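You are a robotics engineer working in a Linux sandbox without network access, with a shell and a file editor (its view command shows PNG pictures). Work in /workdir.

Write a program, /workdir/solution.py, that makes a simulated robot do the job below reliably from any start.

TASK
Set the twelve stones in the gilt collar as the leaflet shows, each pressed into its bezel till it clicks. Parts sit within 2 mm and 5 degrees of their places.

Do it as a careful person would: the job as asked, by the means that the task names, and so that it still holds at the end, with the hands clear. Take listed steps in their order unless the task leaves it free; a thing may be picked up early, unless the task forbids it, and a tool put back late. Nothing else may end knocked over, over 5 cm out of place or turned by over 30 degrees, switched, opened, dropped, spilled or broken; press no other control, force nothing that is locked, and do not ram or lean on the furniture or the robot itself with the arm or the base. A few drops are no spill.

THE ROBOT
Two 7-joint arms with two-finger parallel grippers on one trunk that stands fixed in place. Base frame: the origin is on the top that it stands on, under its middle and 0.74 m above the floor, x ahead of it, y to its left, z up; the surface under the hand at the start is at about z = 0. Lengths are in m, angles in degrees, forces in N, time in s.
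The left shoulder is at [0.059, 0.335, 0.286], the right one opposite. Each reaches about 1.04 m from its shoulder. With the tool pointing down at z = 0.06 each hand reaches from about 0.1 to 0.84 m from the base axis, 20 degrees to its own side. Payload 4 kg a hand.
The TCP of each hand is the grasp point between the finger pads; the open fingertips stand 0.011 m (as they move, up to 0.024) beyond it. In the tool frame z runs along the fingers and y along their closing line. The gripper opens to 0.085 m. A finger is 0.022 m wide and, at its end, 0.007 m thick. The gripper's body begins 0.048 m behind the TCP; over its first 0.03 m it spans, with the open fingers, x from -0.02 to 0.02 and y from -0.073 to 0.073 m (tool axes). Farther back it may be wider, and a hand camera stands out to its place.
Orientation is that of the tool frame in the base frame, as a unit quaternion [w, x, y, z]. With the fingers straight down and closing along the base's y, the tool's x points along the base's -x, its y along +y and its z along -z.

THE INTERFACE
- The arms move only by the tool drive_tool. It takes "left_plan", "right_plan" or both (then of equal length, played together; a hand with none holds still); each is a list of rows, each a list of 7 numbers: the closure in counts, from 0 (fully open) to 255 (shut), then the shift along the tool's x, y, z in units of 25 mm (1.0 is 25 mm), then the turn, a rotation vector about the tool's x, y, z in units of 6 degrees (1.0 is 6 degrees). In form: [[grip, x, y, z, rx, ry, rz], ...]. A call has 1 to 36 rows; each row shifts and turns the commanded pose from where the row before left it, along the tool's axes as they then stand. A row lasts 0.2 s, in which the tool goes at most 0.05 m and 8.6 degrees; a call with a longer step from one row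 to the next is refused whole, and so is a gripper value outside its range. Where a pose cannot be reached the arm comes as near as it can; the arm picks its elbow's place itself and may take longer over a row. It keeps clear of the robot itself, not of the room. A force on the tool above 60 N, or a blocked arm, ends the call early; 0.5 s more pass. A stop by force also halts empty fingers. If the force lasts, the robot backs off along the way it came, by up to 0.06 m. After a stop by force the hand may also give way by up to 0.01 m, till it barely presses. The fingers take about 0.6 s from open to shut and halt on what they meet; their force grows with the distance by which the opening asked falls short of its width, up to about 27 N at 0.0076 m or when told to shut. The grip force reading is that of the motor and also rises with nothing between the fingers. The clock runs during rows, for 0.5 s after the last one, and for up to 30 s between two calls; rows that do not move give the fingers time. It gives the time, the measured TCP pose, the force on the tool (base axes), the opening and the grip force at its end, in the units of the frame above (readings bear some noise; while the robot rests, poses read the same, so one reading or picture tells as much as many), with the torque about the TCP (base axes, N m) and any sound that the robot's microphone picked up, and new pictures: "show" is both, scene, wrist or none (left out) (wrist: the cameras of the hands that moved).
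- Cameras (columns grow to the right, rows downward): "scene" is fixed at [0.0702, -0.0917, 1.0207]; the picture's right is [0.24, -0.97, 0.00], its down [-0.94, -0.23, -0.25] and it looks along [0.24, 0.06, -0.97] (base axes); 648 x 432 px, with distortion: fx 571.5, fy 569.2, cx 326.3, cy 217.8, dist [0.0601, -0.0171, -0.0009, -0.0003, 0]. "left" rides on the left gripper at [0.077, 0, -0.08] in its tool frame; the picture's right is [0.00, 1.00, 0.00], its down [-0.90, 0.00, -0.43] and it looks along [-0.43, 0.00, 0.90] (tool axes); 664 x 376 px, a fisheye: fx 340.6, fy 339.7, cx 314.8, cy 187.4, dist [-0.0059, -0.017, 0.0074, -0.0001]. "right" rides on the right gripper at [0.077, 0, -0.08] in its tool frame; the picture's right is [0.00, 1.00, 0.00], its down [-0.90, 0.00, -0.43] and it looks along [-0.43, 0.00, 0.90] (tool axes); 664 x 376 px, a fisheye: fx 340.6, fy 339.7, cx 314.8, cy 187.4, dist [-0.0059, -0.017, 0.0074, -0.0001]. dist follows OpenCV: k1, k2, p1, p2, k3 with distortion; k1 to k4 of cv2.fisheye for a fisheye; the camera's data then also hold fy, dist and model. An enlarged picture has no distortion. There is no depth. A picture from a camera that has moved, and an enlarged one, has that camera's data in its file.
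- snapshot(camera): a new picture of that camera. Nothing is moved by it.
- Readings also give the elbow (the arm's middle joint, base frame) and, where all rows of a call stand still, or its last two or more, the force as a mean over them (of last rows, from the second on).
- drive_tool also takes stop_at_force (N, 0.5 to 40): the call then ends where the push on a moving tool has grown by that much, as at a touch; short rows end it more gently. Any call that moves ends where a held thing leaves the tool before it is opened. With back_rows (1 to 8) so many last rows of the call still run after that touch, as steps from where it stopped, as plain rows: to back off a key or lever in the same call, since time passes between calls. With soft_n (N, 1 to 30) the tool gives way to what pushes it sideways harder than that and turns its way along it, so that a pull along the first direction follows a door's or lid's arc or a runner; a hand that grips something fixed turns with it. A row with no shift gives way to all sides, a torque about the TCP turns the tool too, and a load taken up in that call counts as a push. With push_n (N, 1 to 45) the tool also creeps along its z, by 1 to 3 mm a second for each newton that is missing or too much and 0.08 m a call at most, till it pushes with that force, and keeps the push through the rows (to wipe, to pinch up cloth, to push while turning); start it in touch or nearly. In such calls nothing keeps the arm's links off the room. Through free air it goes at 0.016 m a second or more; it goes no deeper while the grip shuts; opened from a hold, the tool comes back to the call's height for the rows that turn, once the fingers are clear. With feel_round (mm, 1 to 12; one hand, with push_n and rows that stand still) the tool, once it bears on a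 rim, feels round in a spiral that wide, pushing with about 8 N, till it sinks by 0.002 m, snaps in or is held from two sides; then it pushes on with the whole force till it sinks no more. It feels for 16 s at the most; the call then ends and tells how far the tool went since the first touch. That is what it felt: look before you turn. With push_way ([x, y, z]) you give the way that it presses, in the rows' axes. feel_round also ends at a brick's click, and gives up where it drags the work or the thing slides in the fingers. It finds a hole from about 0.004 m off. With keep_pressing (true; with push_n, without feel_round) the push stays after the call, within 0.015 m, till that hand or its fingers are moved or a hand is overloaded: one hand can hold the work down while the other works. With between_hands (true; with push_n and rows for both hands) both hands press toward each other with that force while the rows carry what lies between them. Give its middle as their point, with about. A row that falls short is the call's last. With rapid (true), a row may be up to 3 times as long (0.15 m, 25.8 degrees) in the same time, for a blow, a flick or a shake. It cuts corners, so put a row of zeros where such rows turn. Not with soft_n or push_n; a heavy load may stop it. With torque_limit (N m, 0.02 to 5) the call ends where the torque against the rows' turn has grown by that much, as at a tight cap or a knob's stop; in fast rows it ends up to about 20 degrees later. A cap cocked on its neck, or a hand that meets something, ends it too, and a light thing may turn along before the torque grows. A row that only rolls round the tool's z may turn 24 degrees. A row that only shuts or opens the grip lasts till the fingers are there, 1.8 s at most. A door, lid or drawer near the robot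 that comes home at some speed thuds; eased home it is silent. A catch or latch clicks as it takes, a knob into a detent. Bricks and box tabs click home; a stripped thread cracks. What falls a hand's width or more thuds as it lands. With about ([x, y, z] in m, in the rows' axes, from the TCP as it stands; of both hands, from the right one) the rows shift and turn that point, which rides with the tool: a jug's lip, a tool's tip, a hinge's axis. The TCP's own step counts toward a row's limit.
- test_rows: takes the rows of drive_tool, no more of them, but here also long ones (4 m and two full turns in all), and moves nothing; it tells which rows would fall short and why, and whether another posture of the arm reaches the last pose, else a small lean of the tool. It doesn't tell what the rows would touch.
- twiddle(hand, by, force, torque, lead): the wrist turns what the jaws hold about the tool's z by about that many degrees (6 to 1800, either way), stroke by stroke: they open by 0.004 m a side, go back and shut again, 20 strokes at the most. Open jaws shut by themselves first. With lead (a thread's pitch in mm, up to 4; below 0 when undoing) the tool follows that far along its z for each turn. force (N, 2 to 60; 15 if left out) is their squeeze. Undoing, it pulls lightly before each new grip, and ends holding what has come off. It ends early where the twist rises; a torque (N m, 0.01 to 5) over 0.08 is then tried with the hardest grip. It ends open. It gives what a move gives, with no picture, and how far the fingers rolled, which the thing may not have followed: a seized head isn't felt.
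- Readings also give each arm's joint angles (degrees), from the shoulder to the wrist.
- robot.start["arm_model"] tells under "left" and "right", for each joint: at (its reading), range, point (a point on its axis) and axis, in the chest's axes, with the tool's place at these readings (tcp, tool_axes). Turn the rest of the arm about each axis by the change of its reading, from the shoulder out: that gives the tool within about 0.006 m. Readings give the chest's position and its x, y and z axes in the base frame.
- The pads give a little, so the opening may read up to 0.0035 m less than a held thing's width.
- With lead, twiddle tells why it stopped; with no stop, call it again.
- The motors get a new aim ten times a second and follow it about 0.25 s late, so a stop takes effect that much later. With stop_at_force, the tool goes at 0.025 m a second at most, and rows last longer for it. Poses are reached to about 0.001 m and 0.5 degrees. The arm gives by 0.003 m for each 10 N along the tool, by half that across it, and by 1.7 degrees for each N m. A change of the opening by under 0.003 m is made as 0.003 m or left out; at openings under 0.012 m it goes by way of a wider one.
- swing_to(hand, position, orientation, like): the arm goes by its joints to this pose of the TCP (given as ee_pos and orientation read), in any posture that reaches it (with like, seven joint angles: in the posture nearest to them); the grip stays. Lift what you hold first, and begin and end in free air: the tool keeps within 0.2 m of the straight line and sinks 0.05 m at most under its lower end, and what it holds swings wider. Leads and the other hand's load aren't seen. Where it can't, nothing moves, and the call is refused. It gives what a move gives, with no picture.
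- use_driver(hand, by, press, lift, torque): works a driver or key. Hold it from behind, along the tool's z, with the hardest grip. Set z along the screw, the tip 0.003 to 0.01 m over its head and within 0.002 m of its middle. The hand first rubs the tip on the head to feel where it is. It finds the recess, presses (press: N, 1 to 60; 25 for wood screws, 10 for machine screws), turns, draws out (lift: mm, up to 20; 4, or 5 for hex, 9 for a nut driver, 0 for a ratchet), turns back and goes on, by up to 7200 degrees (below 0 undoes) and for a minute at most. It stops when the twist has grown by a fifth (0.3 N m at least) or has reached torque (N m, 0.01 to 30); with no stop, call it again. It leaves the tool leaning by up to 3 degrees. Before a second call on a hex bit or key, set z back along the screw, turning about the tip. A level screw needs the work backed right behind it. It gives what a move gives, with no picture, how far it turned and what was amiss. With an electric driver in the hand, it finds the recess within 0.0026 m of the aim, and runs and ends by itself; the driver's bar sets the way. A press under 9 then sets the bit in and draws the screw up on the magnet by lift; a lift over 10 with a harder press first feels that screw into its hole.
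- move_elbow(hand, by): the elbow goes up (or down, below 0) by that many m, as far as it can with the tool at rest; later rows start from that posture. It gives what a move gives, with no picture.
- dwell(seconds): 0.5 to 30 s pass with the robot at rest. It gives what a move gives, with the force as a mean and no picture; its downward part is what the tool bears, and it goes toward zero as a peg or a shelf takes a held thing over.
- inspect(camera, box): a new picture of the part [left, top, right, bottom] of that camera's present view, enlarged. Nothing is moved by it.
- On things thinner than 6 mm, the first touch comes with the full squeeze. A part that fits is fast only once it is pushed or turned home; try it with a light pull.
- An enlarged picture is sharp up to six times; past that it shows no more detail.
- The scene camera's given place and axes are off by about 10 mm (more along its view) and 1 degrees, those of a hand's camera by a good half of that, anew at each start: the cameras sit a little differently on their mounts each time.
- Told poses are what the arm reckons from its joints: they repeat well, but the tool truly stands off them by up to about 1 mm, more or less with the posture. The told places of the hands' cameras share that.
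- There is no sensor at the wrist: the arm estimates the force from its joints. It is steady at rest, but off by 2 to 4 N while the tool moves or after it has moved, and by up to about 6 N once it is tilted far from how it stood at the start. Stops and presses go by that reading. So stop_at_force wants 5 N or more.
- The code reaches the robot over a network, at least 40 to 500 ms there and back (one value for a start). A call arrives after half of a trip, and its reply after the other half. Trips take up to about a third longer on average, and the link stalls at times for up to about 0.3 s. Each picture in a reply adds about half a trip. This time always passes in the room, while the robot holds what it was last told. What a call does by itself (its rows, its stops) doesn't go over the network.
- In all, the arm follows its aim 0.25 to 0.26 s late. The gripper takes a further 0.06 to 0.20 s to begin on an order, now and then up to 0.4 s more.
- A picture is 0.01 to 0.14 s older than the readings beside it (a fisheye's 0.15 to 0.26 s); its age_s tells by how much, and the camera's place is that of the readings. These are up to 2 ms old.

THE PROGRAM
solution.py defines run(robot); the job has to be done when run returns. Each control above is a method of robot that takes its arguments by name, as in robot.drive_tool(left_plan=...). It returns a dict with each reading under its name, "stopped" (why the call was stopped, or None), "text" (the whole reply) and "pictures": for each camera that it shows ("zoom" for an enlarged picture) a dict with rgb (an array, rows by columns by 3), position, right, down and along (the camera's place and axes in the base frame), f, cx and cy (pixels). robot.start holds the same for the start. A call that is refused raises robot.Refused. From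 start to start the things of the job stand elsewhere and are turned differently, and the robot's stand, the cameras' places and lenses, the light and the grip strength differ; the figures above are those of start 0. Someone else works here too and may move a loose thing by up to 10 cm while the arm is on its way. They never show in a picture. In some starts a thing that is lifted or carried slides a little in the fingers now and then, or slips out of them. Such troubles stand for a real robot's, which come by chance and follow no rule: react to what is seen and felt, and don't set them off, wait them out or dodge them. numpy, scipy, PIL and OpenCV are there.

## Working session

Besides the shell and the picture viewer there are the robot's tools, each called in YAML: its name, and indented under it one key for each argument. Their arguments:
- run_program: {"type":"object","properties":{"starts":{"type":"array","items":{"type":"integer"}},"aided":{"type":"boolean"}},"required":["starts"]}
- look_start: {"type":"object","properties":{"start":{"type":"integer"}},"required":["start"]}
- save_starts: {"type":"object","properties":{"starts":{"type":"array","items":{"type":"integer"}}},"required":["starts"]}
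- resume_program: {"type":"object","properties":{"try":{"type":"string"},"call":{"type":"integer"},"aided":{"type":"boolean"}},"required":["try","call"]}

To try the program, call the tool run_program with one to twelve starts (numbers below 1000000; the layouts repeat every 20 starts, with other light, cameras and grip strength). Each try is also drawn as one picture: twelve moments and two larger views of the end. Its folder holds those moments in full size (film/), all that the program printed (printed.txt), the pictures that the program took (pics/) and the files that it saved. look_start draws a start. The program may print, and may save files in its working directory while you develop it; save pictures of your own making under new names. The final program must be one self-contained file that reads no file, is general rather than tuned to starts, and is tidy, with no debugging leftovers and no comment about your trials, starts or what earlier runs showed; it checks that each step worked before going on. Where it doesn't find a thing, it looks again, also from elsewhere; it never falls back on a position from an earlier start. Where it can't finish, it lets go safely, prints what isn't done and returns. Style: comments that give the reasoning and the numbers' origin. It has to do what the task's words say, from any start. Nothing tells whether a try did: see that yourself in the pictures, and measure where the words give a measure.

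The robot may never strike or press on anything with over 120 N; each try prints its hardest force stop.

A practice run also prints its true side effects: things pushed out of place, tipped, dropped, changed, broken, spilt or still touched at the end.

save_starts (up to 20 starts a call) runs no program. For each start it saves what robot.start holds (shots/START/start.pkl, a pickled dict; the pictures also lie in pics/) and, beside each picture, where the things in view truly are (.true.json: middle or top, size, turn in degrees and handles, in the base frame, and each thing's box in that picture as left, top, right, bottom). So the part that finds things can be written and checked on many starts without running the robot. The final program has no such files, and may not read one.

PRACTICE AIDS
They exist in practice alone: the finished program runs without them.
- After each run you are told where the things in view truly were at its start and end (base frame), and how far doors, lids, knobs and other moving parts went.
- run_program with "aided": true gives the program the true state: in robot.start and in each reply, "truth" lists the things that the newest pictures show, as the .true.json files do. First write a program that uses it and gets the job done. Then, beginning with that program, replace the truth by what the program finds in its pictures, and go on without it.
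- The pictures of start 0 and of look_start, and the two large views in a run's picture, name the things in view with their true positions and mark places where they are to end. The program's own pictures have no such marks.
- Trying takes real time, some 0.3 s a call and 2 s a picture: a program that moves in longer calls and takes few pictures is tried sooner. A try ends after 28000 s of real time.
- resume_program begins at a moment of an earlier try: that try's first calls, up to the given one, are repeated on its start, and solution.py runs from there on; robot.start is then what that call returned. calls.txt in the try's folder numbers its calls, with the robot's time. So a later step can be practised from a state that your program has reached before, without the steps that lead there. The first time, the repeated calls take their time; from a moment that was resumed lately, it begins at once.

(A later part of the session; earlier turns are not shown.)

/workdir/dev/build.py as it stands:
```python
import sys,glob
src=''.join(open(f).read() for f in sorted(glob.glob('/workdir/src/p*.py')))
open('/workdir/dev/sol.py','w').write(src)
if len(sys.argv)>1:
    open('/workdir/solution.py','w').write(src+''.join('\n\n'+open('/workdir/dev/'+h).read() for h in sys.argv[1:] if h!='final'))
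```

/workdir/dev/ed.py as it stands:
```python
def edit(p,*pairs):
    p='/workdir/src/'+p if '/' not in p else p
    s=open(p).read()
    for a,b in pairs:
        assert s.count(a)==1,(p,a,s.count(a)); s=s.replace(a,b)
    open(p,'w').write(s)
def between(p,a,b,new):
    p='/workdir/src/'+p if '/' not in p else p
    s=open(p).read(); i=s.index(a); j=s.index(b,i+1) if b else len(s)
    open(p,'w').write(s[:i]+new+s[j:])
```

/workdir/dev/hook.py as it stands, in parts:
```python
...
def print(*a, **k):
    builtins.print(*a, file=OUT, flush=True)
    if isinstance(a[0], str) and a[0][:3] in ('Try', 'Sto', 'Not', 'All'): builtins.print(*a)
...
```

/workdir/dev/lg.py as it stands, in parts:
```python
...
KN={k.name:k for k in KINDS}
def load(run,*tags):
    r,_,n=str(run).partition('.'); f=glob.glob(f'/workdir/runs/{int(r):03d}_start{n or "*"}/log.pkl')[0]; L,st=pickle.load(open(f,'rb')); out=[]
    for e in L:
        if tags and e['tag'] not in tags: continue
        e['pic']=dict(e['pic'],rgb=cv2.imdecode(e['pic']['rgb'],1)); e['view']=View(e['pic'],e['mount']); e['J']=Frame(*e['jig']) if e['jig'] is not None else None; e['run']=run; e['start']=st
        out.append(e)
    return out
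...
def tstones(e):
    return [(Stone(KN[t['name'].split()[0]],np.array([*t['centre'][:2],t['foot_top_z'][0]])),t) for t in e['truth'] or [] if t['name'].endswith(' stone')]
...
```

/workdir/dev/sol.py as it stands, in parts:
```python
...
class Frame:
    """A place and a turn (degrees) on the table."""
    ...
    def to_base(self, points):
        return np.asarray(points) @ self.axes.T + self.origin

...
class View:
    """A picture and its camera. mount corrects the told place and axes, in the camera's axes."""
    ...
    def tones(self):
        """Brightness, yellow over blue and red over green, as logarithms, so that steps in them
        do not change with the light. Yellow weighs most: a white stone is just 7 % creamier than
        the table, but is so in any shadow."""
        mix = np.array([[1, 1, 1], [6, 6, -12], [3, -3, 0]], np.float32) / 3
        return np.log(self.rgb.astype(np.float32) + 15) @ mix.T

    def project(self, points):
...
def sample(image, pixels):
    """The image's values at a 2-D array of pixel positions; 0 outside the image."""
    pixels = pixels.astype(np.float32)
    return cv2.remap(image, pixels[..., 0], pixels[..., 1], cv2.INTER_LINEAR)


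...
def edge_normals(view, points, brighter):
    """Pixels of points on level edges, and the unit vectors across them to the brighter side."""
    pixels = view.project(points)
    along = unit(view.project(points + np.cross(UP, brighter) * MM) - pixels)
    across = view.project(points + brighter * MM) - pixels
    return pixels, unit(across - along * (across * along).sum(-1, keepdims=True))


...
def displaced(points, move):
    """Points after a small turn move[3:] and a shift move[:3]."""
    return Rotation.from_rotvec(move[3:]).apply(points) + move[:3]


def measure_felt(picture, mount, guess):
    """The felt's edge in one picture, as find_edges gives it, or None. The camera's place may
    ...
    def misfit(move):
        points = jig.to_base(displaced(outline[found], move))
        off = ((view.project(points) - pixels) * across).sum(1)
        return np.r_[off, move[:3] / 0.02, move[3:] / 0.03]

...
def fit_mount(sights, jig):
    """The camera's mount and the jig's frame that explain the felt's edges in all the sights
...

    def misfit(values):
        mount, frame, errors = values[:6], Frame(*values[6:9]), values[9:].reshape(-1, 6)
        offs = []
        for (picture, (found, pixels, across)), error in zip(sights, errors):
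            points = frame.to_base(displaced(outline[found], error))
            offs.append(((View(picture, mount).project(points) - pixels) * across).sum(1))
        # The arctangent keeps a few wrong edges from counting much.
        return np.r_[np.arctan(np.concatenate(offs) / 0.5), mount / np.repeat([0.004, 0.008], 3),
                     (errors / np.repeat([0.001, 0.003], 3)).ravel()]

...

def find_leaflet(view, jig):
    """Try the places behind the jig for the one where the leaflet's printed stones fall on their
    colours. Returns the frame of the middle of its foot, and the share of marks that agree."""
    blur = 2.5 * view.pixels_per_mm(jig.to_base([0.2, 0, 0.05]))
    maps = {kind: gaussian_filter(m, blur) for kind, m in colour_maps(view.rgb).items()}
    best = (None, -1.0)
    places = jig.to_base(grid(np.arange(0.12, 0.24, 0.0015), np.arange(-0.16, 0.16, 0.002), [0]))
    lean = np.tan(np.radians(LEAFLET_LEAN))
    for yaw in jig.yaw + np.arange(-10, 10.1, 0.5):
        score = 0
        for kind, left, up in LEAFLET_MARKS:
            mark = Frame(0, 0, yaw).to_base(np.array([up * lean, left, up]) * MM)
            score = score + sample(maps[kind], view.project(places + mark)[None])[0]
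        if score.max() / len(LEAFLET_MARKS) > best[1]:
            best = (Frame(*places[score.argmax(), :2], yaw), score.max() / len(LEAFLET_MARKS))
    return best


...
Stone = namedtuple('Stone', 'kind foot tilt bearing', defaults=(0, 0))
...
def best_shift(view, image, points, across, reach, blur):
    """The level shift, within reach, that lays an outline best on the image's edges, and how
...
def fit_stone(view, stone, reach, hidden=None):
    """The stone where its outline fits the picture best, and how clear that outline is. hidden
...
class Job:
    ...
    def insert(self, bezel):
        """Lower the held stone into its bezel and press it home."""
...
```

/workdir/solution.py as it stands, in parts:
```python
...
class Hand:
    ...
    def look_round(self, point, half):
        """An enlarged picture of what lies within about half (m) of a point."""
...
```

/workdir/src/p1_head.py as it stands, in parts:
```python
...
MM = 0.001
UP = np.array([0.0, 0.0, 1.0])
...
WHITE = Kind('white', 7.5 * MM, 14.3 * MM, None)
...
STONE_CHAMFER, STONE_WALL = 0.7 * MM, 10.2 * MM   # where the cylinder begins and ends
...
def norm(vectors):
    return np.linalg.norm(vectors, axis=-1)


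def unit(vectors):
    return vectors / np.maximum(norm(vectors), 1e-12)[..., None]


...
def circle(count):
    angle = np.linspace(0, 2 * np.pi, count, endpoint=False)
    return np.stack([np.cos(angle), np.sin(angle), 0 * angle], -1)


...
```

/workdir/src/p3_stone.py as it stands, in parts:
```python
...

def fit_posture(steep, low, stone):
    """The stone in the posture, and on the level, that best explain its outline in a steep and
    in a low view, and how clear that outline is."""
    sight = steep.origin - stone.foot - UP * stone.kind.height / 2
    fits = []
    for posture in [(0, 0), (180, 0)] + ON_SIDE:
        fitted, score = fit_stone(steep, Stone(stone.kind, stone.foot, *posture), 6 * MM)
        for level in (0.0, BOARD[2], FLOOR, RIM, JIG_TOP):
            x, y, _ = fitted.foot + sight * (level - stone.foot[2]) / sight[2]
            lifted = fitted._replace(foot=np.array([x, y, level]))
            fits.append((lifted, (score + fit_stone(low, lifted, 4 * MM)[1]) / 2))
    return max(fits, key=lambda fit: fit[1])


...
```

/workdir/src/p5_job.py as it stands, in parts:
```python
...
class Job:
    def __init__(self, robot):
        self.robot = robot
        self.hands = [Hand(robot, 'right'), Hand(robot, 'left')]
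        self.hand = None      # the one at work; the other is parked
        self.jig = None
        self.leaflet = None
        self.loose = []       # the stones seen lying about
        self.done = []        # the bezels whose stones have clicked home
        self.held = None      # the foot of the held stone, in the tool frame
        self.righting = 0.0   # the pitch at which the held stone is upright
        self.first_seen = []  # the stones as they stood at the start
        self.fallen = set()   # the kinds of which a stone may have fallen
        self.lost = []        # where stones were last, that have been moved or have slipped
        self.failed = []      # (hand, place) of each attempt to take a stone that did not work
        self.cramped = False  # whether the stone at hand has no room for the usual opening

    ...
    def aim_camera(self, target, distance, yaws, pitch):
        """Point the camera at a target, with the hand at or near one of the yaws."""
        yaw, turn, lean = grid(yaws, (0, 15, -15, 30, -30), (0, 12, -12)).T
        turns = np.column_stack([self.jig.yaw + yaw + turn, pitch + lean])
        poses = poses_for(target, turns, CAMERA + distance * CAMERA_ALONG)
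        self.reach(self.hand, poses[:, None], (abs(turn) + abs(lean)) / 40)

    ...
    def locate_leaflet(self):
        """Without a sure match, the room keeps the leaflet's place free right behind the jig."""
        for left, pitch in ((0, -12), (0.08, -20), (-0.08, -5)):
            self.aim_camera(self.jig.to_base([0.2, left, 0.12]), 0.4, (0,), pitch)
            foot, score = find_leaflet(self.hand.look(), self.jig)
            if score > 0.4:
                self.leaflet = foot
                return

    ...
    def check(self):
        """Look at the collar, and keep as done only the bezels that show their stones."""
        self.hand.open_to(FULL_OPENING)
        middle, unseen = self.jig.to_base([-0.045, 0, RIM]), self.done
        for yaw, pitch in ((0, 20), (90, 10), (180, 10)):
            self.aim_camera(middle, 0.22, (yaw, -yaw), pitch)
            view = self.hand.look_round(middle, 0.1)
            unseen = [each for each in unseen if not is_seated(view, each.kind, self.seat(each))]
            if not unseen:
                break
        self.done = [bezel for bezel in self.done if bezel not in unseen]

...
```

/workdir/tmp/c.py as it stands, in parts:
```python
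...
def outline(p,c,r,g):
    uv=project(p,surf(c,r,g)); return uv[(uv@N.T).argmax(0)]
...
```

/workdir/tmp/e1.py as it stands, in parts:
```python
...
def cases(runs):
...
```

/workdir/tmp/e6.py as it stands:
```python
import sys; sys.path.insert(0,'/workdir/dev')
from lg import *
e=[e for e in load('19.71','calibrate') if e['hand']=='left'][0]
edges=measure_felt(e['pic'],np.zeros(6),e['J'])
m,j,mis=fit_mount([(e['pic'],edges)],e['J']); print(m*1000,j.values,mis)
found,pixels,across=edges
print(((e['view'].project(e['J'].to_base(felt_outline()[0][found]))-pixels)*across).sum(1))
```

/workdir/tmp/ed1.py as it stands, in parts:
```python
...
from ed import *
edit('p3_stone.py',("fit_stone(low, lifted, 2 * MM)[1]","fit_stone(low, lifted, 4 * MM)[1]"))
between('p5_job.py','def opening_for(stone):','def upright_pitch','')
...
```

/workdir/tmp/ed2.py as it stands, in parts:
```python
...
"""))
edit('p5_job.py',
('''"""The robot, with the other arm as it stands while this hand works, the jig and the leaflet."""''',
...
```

```bash
cd /workdir; cp dev/sol.py dev/old.py; cat > tmp/ed3.py <<'EOF'
import sys; sys.path.insert(0,'/workdir/dev')
from ed import *
between('p2_view.py','    def misfit(values):\n        mount, frame','def find_leaflet','''    def misfit(values, width):
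        mount, frame, errors = values[:6], Frame(*values[6:9]), values[9:].reshape(-1, 6)
        offs = []
        for (picture, (found, pixels, across)), error in zip(sights, errors):
            points = frame.to_base(displaced(outline[found], error))
            offs.append(((View(picture, mount).project(points) - pixels) * across).sum(1))
        return np.r_[np.arctan(np.concatenate(offs) / width) * width / 0.5,
                     mount / np.repeat([0.004, 0.008], 3),
                     (errors / np.repeat([0.001, 0.003], 3)).ravel()]

    count = 6 * len(sights)
    values = np.r_[np.zeros(6), jig.values, np.zeros(count)]
    # The arctangent keeps edges that are more than width pixels off from counting much. At first
    # all of them may be far off, so it is narrowed step by step.
    for width in (100, 3, 0.5):
        fit = least_squares(misfit, values, args=[width],
                            x_scale=[0.01] * 8 + [1.0] + [0.01] * count)
        values = fit.x
    return values[:6], Frame(*values[6:9]), float(abs(fit.fun[-count:]).max())


''')
EOF
python3 tmp/ed3.py; python3 dev/build.py; python3 tmp/e6.py | head -1; cat > tmp/e7.py <<'EOF'
import sys,time; sys.path.insert(0,'/workdir/dev')
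from lg import *
import old
for f in sorted(glob.glob('/workdir/runs/01[6789]_start*/log.pkl')):
    r,n=f.split('/')[3].split('_start')
    E=load(f'{int(r)}.{n}','calibrate')
    for h in ('left','right'):
        S=[];S0=None
        for e in E:
            if e['hand']!=h: continue
            ed=measure_felt(e['pic'],e['mount'],e['J'])
            if ed is not None: S.append((e['pic'],ed)); J=e['J']
        if not S: continue
        out=[]
        for k in (1,len(S)):
            t=time.time(); a=fit_mount(S[:k],J); t=time.time()-t; b=old.fit_mount(S[:k],J)
            out.append((round(abs(a[0]-b[0]).max()*1000,2),round(abs(a[1].values-b[1].values)[:2].max()*1000,2),round(a[2],1),round(t,1)))
        print(r,n,h,len(S),np.array(out).ravel())
EOF
timeout 550 python3 tmp/e7.py
```

```text
[-0.043 -0.478  4.967  2.167  8.836  0.862] [ 0.28  -0.015 -0.24 ] 0.41332771513304667
016 23 left 4 [0.  0.  0.2 0.  0.  0.  0.3 0.2]
016 23 right 4 [0.  0.  0.5 0.  0.  0.  0.8 0.2]
016 24 left 4 [0.02 0.02 0.2  0.   0.   0.   0.6  0.1 ]
016 24 right 4 [0.  0.  0.7 0.  0.  0.  0.8 0.1]
016 26 left 4 [0.  0.  0.3 0.  0.  0.  1.  0.1]
016 26 right 4 [0.  0.  0.5 0.  0.  0.  1.  0.1]
016 28 left 4 [0.  0.  0.5 0.  0.  0.  1.  0.1]
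016 28 right 4 [0.  0.  0.2 0.  0.  0.  0.9 0.2]
016 30 left 4 [0.02 0.02 0.2  0.   0.   0.   0.4  0.2 ]
016 30 right 4 [0.  0.  0.4 0.  0.  0.  0.9 0.2]
016 31 left 4 [0.  0.  0.2 0.  0.  0.  0.4 0.1]
016 31 right 4 [0.  0.  0.3 0.  0.  0.  1.  0.1]
016 34 left 4 [0.01 0.01 0.2  0.   0.   0.   1.2  0.2 ]
016 34 right 4 [0.02 0.01 0.4  0.   0.   0.   0.9  0.1 ]
016 35 left 4 [0.  0.  0.1 0.  0.  0.  0.8 0.2]
016 35 right 4 [0.  0.  0.2 0.  0.  0.  0.4 0.2]
016 37 left 4 [0.  0.  0.6 0.  0.  0.  1.1 0.1]
016 37 right 4 [0.  0.  0.3 0.  0.  0.  1.5 0.1]
016 38 left 4 [0.  0.  0.5 0.  0.  0.  1.  0.1]
016 38 right 4 [0.  0.  0.2 0.  0.  0.  0.4 0.1]
016 54 left 4 [0.  0.  0.1 0.  0.  0.  0.8 0.1]
016 54 right 4 [0.  0.  0.4 0.  0.  0.  0.7 0.1]
016 59 left 4 [0.02 0.02 0.2  0.   0.   0.   1.   0.1 ]
016 59 right 4 [0.  0.  0.1 0.  0.  0.  0.6 0.1]
017 24 left 4 [0.02 0.02 0.2  0.   0.   0.   0.6  0.1 ]
017 24 right 4 [0.  0.  0.7 0.  0.  0.  1.2 0.1]
017 40 left 4 [0.  0.  0.2 0.  0.  0.  0.7 0.1]
017 40 right 4 [0.  0.  0.5 0.  0.  0.  0.6 0.2]
017 41 left 4 [0.  0.  0.4 0.  0.  0.  0.8 0.1]
017 41 right 4 [0.  0.  0.3 0.  0.  0.  0.7 0.2]
017 43 left 4 [0.  0.  0.9 0.  0.  0.  0.6 0.1]
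017 43 right 4 [0.  0.  0.4 0.  0.  0.  0.9 0.2]
017 44 left 4 [0.  0.  0.2 0.  0.  0.  0.9 0.2]
017 44 right 4 [0.  0.  0.4 0.  0.  0.  1.  0.1]
017 45 left 4 [0.01 0.01 0.5  0.   0.   0.   0.7  0.1 ]
017 45 right 4 [0.02 0.02 0.7  0.   0.   0.   0.7  0.1 ]
017 46 left 4 [0.  0.  0.3 0.  0.  0.  0.9 0.1]
017 46 right 4 [0.  0.  0.4 0.  0.  0.  0.7 0.1]
017 47 left 4 [0.02 0.02 0.2  0.   0.   0.   0.4  0.1 ]
017 47 right 4 [0.  0.  0.5 0.  0.  0.  0.4 0.1]
017 48 left 4 [0.01 0.01 0.2  0.   0.   0.   1.2  0.1 ]
017 48 right 4 [0.  0.  0.3 0.  0.  0.  0.9 0.1]
017 49 left 4 [0.  0.  0.3 0.  0.  0.  0.6 0.1]
017 49 right 4 [0.  0.  0.4 0.  0.  0.  1.3 0.1]
017 50 left 4 [0.  0.  0.3 0.  0.  0.  0.7 0.2]
017 50 right 4 [0.  0.  0.5 0.  0.  0.  1.2 0.1]
017 51 left 4 [0.  0.  0.6 0.  0.  0.  0.5 0.1]
017 51 right 4 [0.02 0.02 0.5  0.   0.   0.   1.3  0.2 ]
018 52 left 4 [0.  0.  0.3 0.  0.  0.  0.7 0.1]
018 52 right 4 [0.  0.  0.3 0.  0.  0.  1.7 0.2]
018 53 left 4 [0.01 0.01 0.3  0.   0.   0.   1.   0.1 ]
018 53 right 4 [0.  0.  0.2 0.  0.  0.  0.7 0.2]
018 55 left 4 [0.  0.  0.6 0.  0.  0.  0.8 0.2]
018 55 right 4 [0.  0.  0.4 0.  0.  0.  0.9 0.1]
018 56 left 4 [0.  0.  0.6 0.  0.  0.  0.5 0.1]
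018 56 right 4 [0.  0.  0.8 0.  0.  0.  0.9 0.2]
018 57 left 4 [0.  0.  0.4 0.  0.  0.  0.3 0.1]
018 57 right 4 [0.  0.  0.4 0.  0.  0.  0.6 0.1]
018 58 left 4 [0.  0.  0.5 0.  0.  0.  2.1 0.1]
018 58 right 4 [13.64 12.42  1.    0.    0.    0.    1.2   0.1 ]
019 60 left 4 [0.  0.  0.5 0.  0.  0.  0.7 0.1]
019 60 right 4 [0.  0.  0.5 0.  0.  0.  1.2 0.1]
019 61 left 4 [0.  0.  0.8 0.  0.  0.  0.7 0.1]
019 61 right 4 [0.  0.  0.8 0.  0.  0.  0.5 0.1]
019 63 left 4 [10.69  3.57  0.9   0.    0.    0.    0.8   0.1 ]
019 63 right 4 [0.  0.  0.3 0.  0.  0.  0.8 0.1]
019 64 left 4 [0.  0.  0.2 0.  0.  0.  0.7 0.1]
019 64 right 4 [0.02 0.02 0.3  0.   0.   0.   1.1  0.1 ]
019 71 left 1 [  4.86 592.55   0.4    0.     4.86 592.55   0.4    0.  ]
019 71 right 4 [0.02 0.02 0.2  0.   0.   0.   1.2  0.1 ]
019 74 left 4 [0.  0.  0.2 0.  0.  0.  1.3 0.1]
019 74 right 4 [0.  0.  0.5 0.  0.  0.  0.7 0.1]
019 75 left 4 [0.  0.  0.3 0.  0.  0.  1.6 0.1]
019 75 right 4 [0.  0.  0.2 0.  0.  0.  1.  0.1]
019 77 left 4 [0.  0.  0.6 0.  0.  0.  1.2 0.1]
019 77 right 4 [0.  0.  0.7 0.  0.  0.  0.5 0.1]
```

```bash
cd /workdir; n=$(grep -n "did not click" runs/019_start75/log.txt | head -1 | cut -d: -f1); sed -n "$((n-62)),$((n+22))p" runs/019_start75/log.txt | sed 's/ q \[[^]]*\]//' | cut -c1-190; grep -n "finds no clear" -B6 runs/019_start74/log.txt | cut -c1-200
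```

```text
154 260 reach/reach/go l 7  [ 0.0819 -0.1299  0.0769] F [-1.0, 0.5, 1.7] w 0.0329 0.0  
   TILTED {'name': 'blue stone', 'centre': [0.129, -0.129, 0.008], 'size': [0.021, 0.021, 0.016], 'yaw': -114.0, 'tilt': 180, 'foot_top_z': [0.0, 0.016]}
   > fit_posture ('blue', [-203, -70, 0], 180, 0, 0.8, 'TRUE', (180, [0.0, 0.016], [-1.1, 2.0]))
156 264 pick/open_to/rest l 1  [ 0.0821 -0.1298  0.0771] F [-1.0, 0.5, 1.8] w 0.0329 0.0  
158 267 reach/reach/go l 5  [ 0.1194 -0.1345  0.0731] F [-0.5, 0.4, 2.7] w 0.0329 0.1  
159 269 fill/pick/move l 10 {'stop_at_force': 8} [ 0.1202 -0.1343  0.0279] F [-0.7, 1.1, 4.1] w 0.0329 0.0  
160 270 pick/shut/rest l 1  [ 0.1201 -0.1344  0.0284] F [-0.6, 1.3, 6.0] w 0.0211 28.4  
161 271 fill/pick/move l 3  [ 0.1199 -0.1338  0.074 ] F [-0.3, 0.0, 1.2] w 0.0211 28.7  
   > put_down gripped -40 righting 140
163 275 reach/reach/go l 15  [ 0.1613 -0.1291  0.0706] F [0.1, -3.6, -0.9] w 0.0211 28.3  
164 276 put_down/put_down/move l 2  [ 0.1613 -0.1287  0.0364] F [0.0, -3.5, -0.1] w 0.0211 27.8  
165 279 put_down/put_down/move l 11 {'stop_at_force': 5} [ 0.1618 -0.1287  0.0233] F [0.0, -2.6, 0.0] w 0.0211 29.0 STOP stopped in row 11 (left hand): the force on the tool changed by as mu
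166 280 put_down/open_to/rest l 1  [ 0.1618 -0.1287  0.0232] F [0.1, -2.7, -0.8] w 0.0329 0.1  
167 282 put_down/put_down/move l 3  [ 0.1623 -0.1287  0.0704] F [-0.5, -3.6, -2.9] w 0.0329 0.1  
   > choose ('blue', array([ 0.1336, -0.121 ,  0.    ]), 'left')
169 286 reach/reach/go l 9  [ 0.129  -0.1183  0.0917] F [-0.4, 0.7, 0.6] w 0.0329 0.0  
   TILTED {'name': 'blue stone', 'centre': [0.127, -0.119, 0.008], 'size': [0.021, 0.021, 0.016], 'yaw': 170.0, 'tilt': 180, 'foot_top_z': [0.0, 0.016]}
   > stones_in [('blue', [128, -122, 0])]
172 289 reach/reach/go l 7  [ 0.0779 -0.1219  0.0768] F [-1.3, 2.2, 2.1] w 0.0329 0.0  
   TILTED {'name': 'blue stone', 'centre': [0.127, -0.119, 0.008], 'size': [0.021, 0.021, 0.016], 'yaw': 170.0, 'tilt': 180, 'foot_top_z': [0.0, 0.016]}
   > fit_posture ('blue', [-205, -61, 0], 0, 0, 0.8, 'TRUE', (180, [0.0, 0.016], [-1.0, 2.6]))
174 293 pick/open_to/rest l 1  [ 0.0781 -0.122   0.0773] F [-1.1, 2.1, 2.2] w 0.0329 0.1  
176 295 reach/reach/go l 5  [ 0.1278 -0.1216  0.0754] F [-0.7, -0.1, 0.8] w 0.0329 0.1  
177 298 fill/pick/move l 10 {'stop_at_force': 8} [ 0.1277 -0.1216  0.0287] F [0.5, 0.4, 2.4] w 0.0329 0.0  
178 299 pick/shut/rest l 1  [ 0.1277 -0.1216  0.0286] F [0.6, 0.4, 2.3] w 0.0211 29.1  
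179 300 fill/pick/move l 3  [ 0.1275 -0.1214  0.0753] F [-0.1, 0.7, 0.6] w 0.0211 28.9  
181 303 reach/reach/go l 11  [ 0.3157 -0.1334  0.0749] F [0.1, 0.6, 0.2] w 0.0211 29.2  
   TILTED {'name': 'blue stone', 'centre': [0.315, -0.132, 0.054], 'size': [0.021, 0.021, 0.016], 'yaw': 125.0, 'tilt': 177, 'foot_top_z': [0.046, 0.063]}
   > fit_bezel (array([ 0.45, -1.45]), 0.59, 'held', array([-2.344 , -1.095 , 28.5993]))
183 304 fill/insert/move l 2  [ 0.3048 -0.1215  0.0749] F [0.1, -1.1, 0.7] w 0.0211 28.8  
184 306 fill/insert/move l 4 {'stop_at_force': 10} [ 0.3035 -0.1211  0.0562] F [-0.1, -1.1, 1.2] w 0.0211 28.7  
185 309 fill/insert/move l 11 {'stop_at_force': 6} [ 0.304  -0.122   0.0476] F [0.1, -0.9, 1.9] w 0.0208 28.5 STOP stopped in row 11 (left hand): the force on the tool changed by as much as 
   > height_of 0.4
186 311 insert/press/rest l 8 {'push_n': 15} [ 0.3043 -0.1226  0.0476] F [-2.4, 2.2, 16.1] w 0.0208 29.1  
   > height_of 0.41
187 313 insert/press/rest l 8 {'push_n': 25} [ 0.3043 -0.1228  0.0476] F [-2.9, 3.8, 25.1] w 0.0208 28.4  
   > height_of 0.41
188 315 insert/press/rest l 8 {'push_n': 35} [ 0.3044 -0.123   0.0475] F [-4.1, 6.7, 34.6] w 0.0208 28.6  
189 316 fill/insert/press l 2  [ 0.3042 -0.1229  0.0476] F [-1.7, 1.5, 19.9] w 0.0208 29.0  
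   > height_of 0.42
190 318 insert/open_to/rest l 1  [ 0.3041 -0.1227  0.0476] F [-0.1, -0.9, 0.6] w 0.0256 0.1  
191 320 insert/press_on_dome/move l 5  [ 0.3053 -0.1243  0.0606] F [0.1, 0.1, -0.7] w 0.0256 0.1  
192 321 press_on_dome/open_to/rest l 1  [ 0.3052 -0.1244  0.0605] F [0.1, 0.2, -0.7] w 0.0 23.0  
193 322 insert/press_on_dome/move l 5 {'stop_at_force': 6} [ 0.3051 -0.1247  0.0596] F [0.0, 0.1, 0.2] w 0.0 23.6 STOP stopped in row 5 (left hand): the force on the tool changed by as much 
   > height_of 0.92
194 324 press_on_dome/press/rest l 8 {'push_n': 20} [ 0.3054 -0.1258  0.0596] F [-1.7, 2.4, 18.1] w 0.0 19.0  
   > height_of 0.92
195 326 press_on_dome/press/rest l 8 {'push_n': 32} [ 0.3051 -0.1262  0.0595] F [-3.4, 6.7, 31.4] w 0.0 19.1  
   > height_of 0.82
196 329 press_on_dome/press/rest l 8 {'push_n': 45} [ 0.3047 -0.1265  0.0592] F [-5.4, 10.8, 44.6] w 0.0 18.6  
197 330 insert/press_on_dome/press l 2  [ 0.3048 -0.1262  0.0593] F [-3.7, 6.6, 25.3] w 0.0 19.3  
198 331 insert/press_on_dome/move l 3  [ 0.3053 -0.1245  0.0594] F [-0.1, -0.5, 4.8] w 0.0 18.9  
199 331 press_on_dome/open_to/rest l 1  [ 0.3053 -0.1245  0.0594] F [0.0, -0.6, 4.7] w 0.0 19.3  
200 333 insert/press_on_dome/move l 4 {'stop_at_force': 6} [ 0.3054 -0.1235  0.0596] F [0.0, -0.1, 1.4] w 0.0 21.4 STOP stopped in row 4 (left hand): the force on the tool changed by as much
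   > height_of 0.92
201 335 press_on_dome/press/rest l 8 {'push_n': 20} [ 0.3051 -0.124   0.0594] F [-3.0, 4.3, 21.2] w 0.0 19.6  
   > height_of 0.72
202 337 press_on_dome/press/rest l 8 {'push_n': 32} [ 0.305  -0.1245  0.0593] F [-4.4, 8.1, 32.6] w 0.0 18.6  
   > height_of 0.62
203 339 press_on_dome/press/rest l 8 {'push_n': 45} [ 0.3049 -0.1247  0.0592] F [-6.1, 12.4, 45.9] w 0.0 19.0  
204 340 insert/press_on_dome/press l 2  [ 0.3048 -0.124   0.0593] F [-4.6, 6.7, 23.3] w 0.0 18.5  
205 341 insert/rise/move l 2  [ 0.3056 -0.1223  0.0879] F [-0.1, -0.2, 0.0] w 0.0 23.5  
Trying again: the blue stone did not click.
206 343 survey/open_to/rest l 1  [ 0.3055 -0.1227  0.0885] F [0.8, 0.1, 0.3] w 0.0852 0.1  
208 346 reach/reach/go l 10  [ 0.3587 -0.1259  0.1623] F [-1.2, -1.0, 0.1] w 0.0852 0.2  
   TILTED {'name': 'blue stone', 'centre': [0.306, -0.123, 0.027], 'size': [0.021, 0.021, 0.016], 'yaw': 124.0, 'tilt': 179, 'foot_top_z': [0.019, 0.035]}
   > stones_in [('white', [221, -208, 0]), ('blue', [305, -125, 19]), ('white', [162, -47, 0])]
   > choose ('blue', array([ 0.3054, -0.125 ,  0.0186]), 'left')
211 352 reach/reach/go l 8  [ 0.3008 -0.1233  0.1102] F [-0.3, 1.4, 1.1] w 0.0852 0.0  
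   TILTED {'name': 'blue stone', 'centre': [0.306, -0.123, 0.027], 'size': [0.021, 0.021, 0.016], 'yaw': 124.0, 'tilt': 179, 'foot_top_z': [0.019, 0.035]}
   > stones_in [('blue', [308, -126, 19])]
214 356 reach/reach/go l 7  [ 0.2584 -0.1265  0.0959] F [0.4, 0.7, 1.8] w 0.0852 0.1  
   TILTED {'name': 'blue stone', 'centre': [0.306, -0.123, 0.027], 'size': [0.021, 0.021, 0.016], 'yaw': 124.0, 'tilt': 179, 'foot_top_z': [0.019, 0.035]}
   > fit_posture ('blue', [-26, -64, 15], 180, 0, 0.84, 'TRUE', (179, [0.019, 0.035], [-1.8, 2.6]))
216 360 pick/open_to/rest l 1  [ 0.2582 -0.1265  0.0959] F [-0.2, 0.6, 1.1] w 0.0268 0.0  
218 364 reach/reach/go l 9  [ 0.3032 -0.1311  0.0747] F [0.2, 1.3, 2.4] w 0.0268 0.1  
219 366 fill/pick/move l 7 {'stop_at_force': 8} [ 0.303  -0.1305  0.0493] F [-0.3, 0.0, 3.8] w 0.0271 0.2 STOP stopped in row 7 (left hand): the force on the tool changed by as much as was a
Trying again: the fingers met something on the way down to the blue stone.
220 367 empty_hand/rise/move l 2  [ 0.3032 -0.1309  0.0747] F [0.1, -0.4, -0.2] w 0.0268 0.1  
   > choose ('blue', array([ 0.3078, -0.1256,  0.0155]), 'right')
221 374 go/swing_to_one/swing l swing  [0.3248 0.3085 0.2883] F [-0.1, -0.3, 1.4] w 0.0268 0.1  
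222 377 go/swing_to_one/swing l swing  [0.0599 0.7099 0.4198] F [0.7, 0.8, 0.8] w 0.0268 0.0  
223 378 reach/go/move l 1  [0.0602 0.7097 0.4199] F [0.7, 0.7, 0.8] w 0.0268 0.0  
225 385 reach/reach/go r 30  [ 0.3115 -0.1278  0.1058] F [-0.7, -1.3, 1.1] w 0.0295 0.0  
   TILTED {'name': 'blue stone', 'centre': [0.306, -0.123, 0.027], 'size': [0.021, 0.021, 0.016], 'yaw': 124.0, 'tilt': 180, 'foot_top_z': [0.019, 0.035]}
540-555 1111 fill/insert/press r 2  [0.232  0.0932 0.048 ] F [-1.3, -2.6, 10.3] w 0.0148 29.4 q [43, 47, -40, 102, 41, 46, 46]  
541-556 1113 insert/open_to/rest r 1  [0.232  0.0931 0.0479] F [-0.4, 0.8, -1.5] w 0.0196 0.0 q [43, 47, -40, 103, 41, 46, 46]  
542-557 1114 insert/rise/move r 2  [0.2319 0.093  0.0844] F [1.2, 2.6, -1.1] w 0.0196 0.0 q [41, 44, -42, 101, 38, 50, 49]  
543-   > choose ('white', array([ 0.2737, -0.1834,  0.    ]), 'left')
544-559 1119 reach/reach/go r 3  [0.2319 0.0925 0.1833] F [-0.6, 1.0, -2.1] w 0.0196 0.0 q [37, 36, -49, 94, 30, 64, 56]  
545-561 1124 reach/reach/go r 5  [0.2419 0.0263 0.2989] F [1.3, 0.6, -0.6] w 0.0196 0.1 q [23, 22, -56, 91, 18, 76, 68]  
546:Trying again: the right arm finds no clear way to [-0.07  -0.687  0.42 ].
```

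```bash
cd /workdir; cat > tmp/e8.py <<'EOF'
import sys; sys.path.insert(0,'/workdir/dev')
from lg import *
C=[]
for f in sorted(glob.glob('/workdir/runs/01[89]_start*/log.pkl')):
    r,n=f.split('/')[3].split('_start')
    E=load(f'{int(r)}.{n}','examine','look_again'); last=None
    for a,b in zip(E,E[1:]):
        if b['tag']=='examine' and a['tag']=='look_again':
            st=[Stone(KN[k],f) for k,f in b['loose']]
            s=min(st,key=lambda s:norm(b['view'].project(s.foot)-[b['pic']['rgb'].shape[1]/2]*2))
            T=[t for x,t in tstones(b) if x.kind is s.kind]
            if not T: continue
            t=min(T,key=lambda t:norm(np.array(t['centre'][:2])-s.foot[:2]))
            if last==t['centre']: continue
            last=t['centre']
            if 15<t['tilt']<165: continue
            C.append((f'{int(r)}.{n}',b['n'],a['pic'],a['mount'],b['pic'],s.kind.name,s.foot,t))
pickle.dump(C,open('/workdir/tmp/cases.pkl','wb')); print(len(C))
EOF
python3 tmp/e8.py; cat > tmp/e9.py <<'EOF'
import sys; sys.path.insert(0,'/workdir/dev')
from lg import *
C=pickle.load(open('/workdir/tmp/cases.pkl','rb')); R=[]; ims=[]
def arc(view,st):
    way=circle(48); near=way[way@unit((view.origin-st.foot)*[1,1,0])>0.4]
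    pts=st.foot+UP*(st.kind.height-STONE_CHAMFER/2)+near*(st.kind.radius-STONE_CHAMFER/2)
    _,across=edge_normals(view,pts,near)
    return best_shift(view,view.tones,pts,across,0.7*MM,0.25)[1]
for run,n,pa,m,pb,k,foot,t in C:
    A,B=View(pa,m),View(pb,m); kind=KN[k]; z=t['foot_top_z'][0]
    sight=A.origin-foot-UP*kind.height/2; foot=foot+sight*(z-foot[2])/sight[2]
    o=[]
    for tilt in (0,180):
        f,s1=fit_stone(A,Stone(kind,foot,tilt),6*MM); g,s2=fit_stone(B,f,4*MM); o+=[s1,s2]
    o+=[arc(A,f),arc(B,g)]
    R.append([t['tilt']>90,o[2]-o[0],o[3]-o[1],o[4],o[5]])
    if (R[-1][1]+R[-1][2]>0)!=R[-1][0] or abs(R[-1][1]+R[-1][2])<.03: print(run,n,k,t['tilt'],np.array(o))
R=np.array(R)
for v in (0,1):
    X=R[R[:,0]==v]; print(v,len(X)); print(np.percentile(X[:,1:],[0,5,25,50,75,95,100],axis=0).T)
EOF
python3 tmp/e9.py
```

```text
124
18.52 405 white 180 [0.69  0.402 0.701 0.386 0.786 0.755]
18.55 291 white 180 [0.77  0.623 0.78  0.607 0.78  0.786]
18.55 427 white 180 [0.702 0.621 0.706 0.617 0.807 0.831]
19.63 267 green 0 [0.758 0.742 0.748 0.735 0.797 0.748]
19.64 184 blue 180 [0.837 0.819 0.865 0.819 0.699 0.74 ]
19.74 77 red 12 [0.633 0.349 0.543 0.516 0.782 0.501]
19.75 155 blue 180 [0.796 0.796 0.801 0.805 0.904 0.82 ]
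19.75 173 blue 180 [0.796 0.81  0.807 0.789 0.876 0.797]
19.75 215 blue 179 [0.857 0.797 0.848 0.808 0.859 0.796]
0 103
[[-0.285 -0.213 -0.058 -0.024 -0.01   0.     0.006]
 [-0.572 -0.322 -0.156 -0.086 -0.068 -0.045  0.167]
 [ 0.457  0.511  0.641  0.684  0.742  0.797  0.839]
 [ 0.285  0.422  0.534  0.613  0.655  0.712  0.77 ]]
1 21
[[-0.009  0.004  0.011  0.025  0.035  0.086  0.151]
 [-0.021 -0.016  0.     0.026  0.057  0.402  0.571]
 [ 0.699  0.745  0.78   0.807  0.859  0.904  0.904]
 [ 0.423  0.659  0.755  0.797  0.842  0.844  0.854]]
```

```bash
cd /workdir; cat > tmp/e10.py <<'EOF'
import sys; sys.path.insert(0,'/workdir/dev')
from lg import *
C=pickle.load(open('/workdir/tmp/cases.pkl','rb')); R=[]; ims=[]
def feat(view,st):
    top=st.foot+UP*st.kind.height+circle(24)*st.kind.radius*np.linspace(.1,.75,8)[:,None,None]
    v=sample(cv2.GaussianBlur(view.tones[...,0],(0,0),1.5),view.project(top))
    return np.ptp(np.percentile(v,[2,98]))
for run,n,pa,m,pb,k,foot,t in C:
    A,B=View(pa,m),View(pb,m); kind=KN[k]; z=t['foot_top_z'][0]
    sight=A.origin-foot-UP*kind.height/2; foot=foot+sight*(z-foot[2])/sight[2]
    f,s1=fit_stone(A,Stone(kind,foot,180),6*MM); g,s2=fit_stone(B,f,4*MM)
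    R.append([t['tilt']>90,kind is WHITE,feat(A,f),feat(B,g)])
R=np.array(R)
for w in (0,1):
  for v in (0,1):
    X=R[(R[:,0]==v)&(R[:,1]==w)]; print('white',w,'inv',v,len(X)); print(np.percentile(X[:,2:],[0,5,25,50,75,95,100],axis=0).T)
EOF
python3 tmp/e10.py
```

```text
white 0 inv 0 43
[[0.699 0.796 0.997 1.145 1.248 1.404 1.455]
 [0.559 0.803 0.959 1.037 1.116 1.227 1.289]]
white 0 inv 1 11
[[0.042 0.044 0.055 0.077 0.148 0.211 0.224]
 [0.017 0.018 0.023 0.068 0.114 0.672 1.171]]
white 1 inv 0 60
[[0.178 0.191 0.269 0.317 0.341 0.418 0.55 ]
 [0.009 0.09  0.144 0.215 0.27  0.311 0.454]]
white 1 inv 1 10
[[0.017 0.029 0.047 0.062 0.117 0.154 0.16 ]
 [0.006 0.008 0.013 0.02  0.025 0.028 0.029]]
```

```bash
cd /workdir; cat > tmp/ed4.py <<'EOF'
import sys; sys.path.insert(0,'/workdir/dev')
from ed import *
edit('p3_stone.py',
("def fit_posture(steep, low, stone):",'''def has_flat_top(view, stone):
    """Whether a stone's top is evenly lit, as its flat back is. A dome mirrors the lamp in a spot
    that is twice as bright as the rest, or on a white stone a fifth brighter."""
    stone, _ = fit_stone(view, stone._replace(tilt=180), 4 * MM)
    radii = stone.kind.radius * np.linspace(0.1, 0.75, 8)[:, None, None]
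    top = stone.foot + UP * stone.kind.height + circle(24) * radii
    light = sample(cv2.GaussianBlur(view.tones[..., 0], (0, 0), 1.5), view.project(top))
    return np.ptp(np.percentile(light, [2, 98])) < (0.05 if stone.kind is WHITE else 0.35)


def fit_posture(steep, low, stone):'''),
("""    return max(fits, key=lambda fit: fit[1])
""","""    fits.sort(key=lambda fit: -fit[1])
    best = fits[0][0]
    if best.tilt == 90:
        return fits[0]
    # Upright and upside down, the outlines are nearly the same.
    tilt = 180 if has_flat_top(steep, best) or has_flat_top(low, best) else 0
    return next(fit for fit in fits if fit[0].tilt == tilt)
"""))
edit('p5_job.py',
("# the stones as they stood at the start","# the stones where the first survey saw them"),
("""            self.aim_camera(self.jig.to_base([0.2, left, 0.12]), 0.4, (0,), pitch)
""","""            try:
                self.aim_camera(self.jig.to_base([0.2, left, 0.12]), 0.4, (0,), pitch)
            except Trouble:
                continue
"""),
("""            self.aim_camera(middle, 0.22, (yaw, -yaw), pitch)
            view = self.hand.look_round(middle, 0.1)
""","""            try:
                self.aim_camera(middle, 0.22, (yaw, -yaw), pitch)
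            except Trouble:
                continue
            view = self.hand.look_round(middle, 0.1)
"""))
EOF
python3 tmp/ed4.py; python3 dev/build.py final; cat > tmp/e11.py <<'EOF'
import sys; sys.path.insert(0,'/workdir/dev')
from lg import *
C=pickle.load(open('/workdir/tmp/cases.pkl','rb')); ok=0
for run,n,pa,m,pb,k,foot,t in C:
    f,sc=fit_posture(View(pa,m),View(pb,m),Stone(KN[k],foot))
    good=abs(t['tilt']-f.tilt)<45 and abs(t['foot_top_z'][0]-f.foot[2])<.008; ok+=good
    if not good: print(run,n,k,f.tilt,f.foot[2],round(sc,2),t['tilt'],t['foot_top_z'])
print(ok,len(C))
EOF
python3 tmp/e11.py; awk 'length>100{print FILENAME":"FNR": "length}' solution.py; grep -n "hook\|pickle\|open(" solution.py
```

```text
19.75 503 white 180 0.0 0.69 0 [0.0, 0.014]
123 124
```

```bash
cd /workdir; python3 dev/build.py final; cmp solution.py dev/sol.py && echo same; wc -l solution.py; grep -n "has_flat_top\|for width in\|cramped" solution.py; python3 -c "import solution"; ls runs | tail -10
```

```text
same
1615 solution.py
334:    for width in (100, 3, 0.5):
452:def has_flat_top(view, stone):
478:    tilt = 180 if has_flat_top(steep, best) or has_flat_top(low, best) else 0
1034:        self.cramped = False  # whether the stone at hand has no room for the usual opening
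1272:        return 2 * stone.kind.radius + (play / 2 if self.cramped else play)
1316:            self.cramped |= bool(stones)
1543:        kind, self.cramped = bezel.kind, False
018_start57
018_start58
019_start60
019_start61
019_start63
019_start64
019_start71
019_start74
019_start75
019_start77
```

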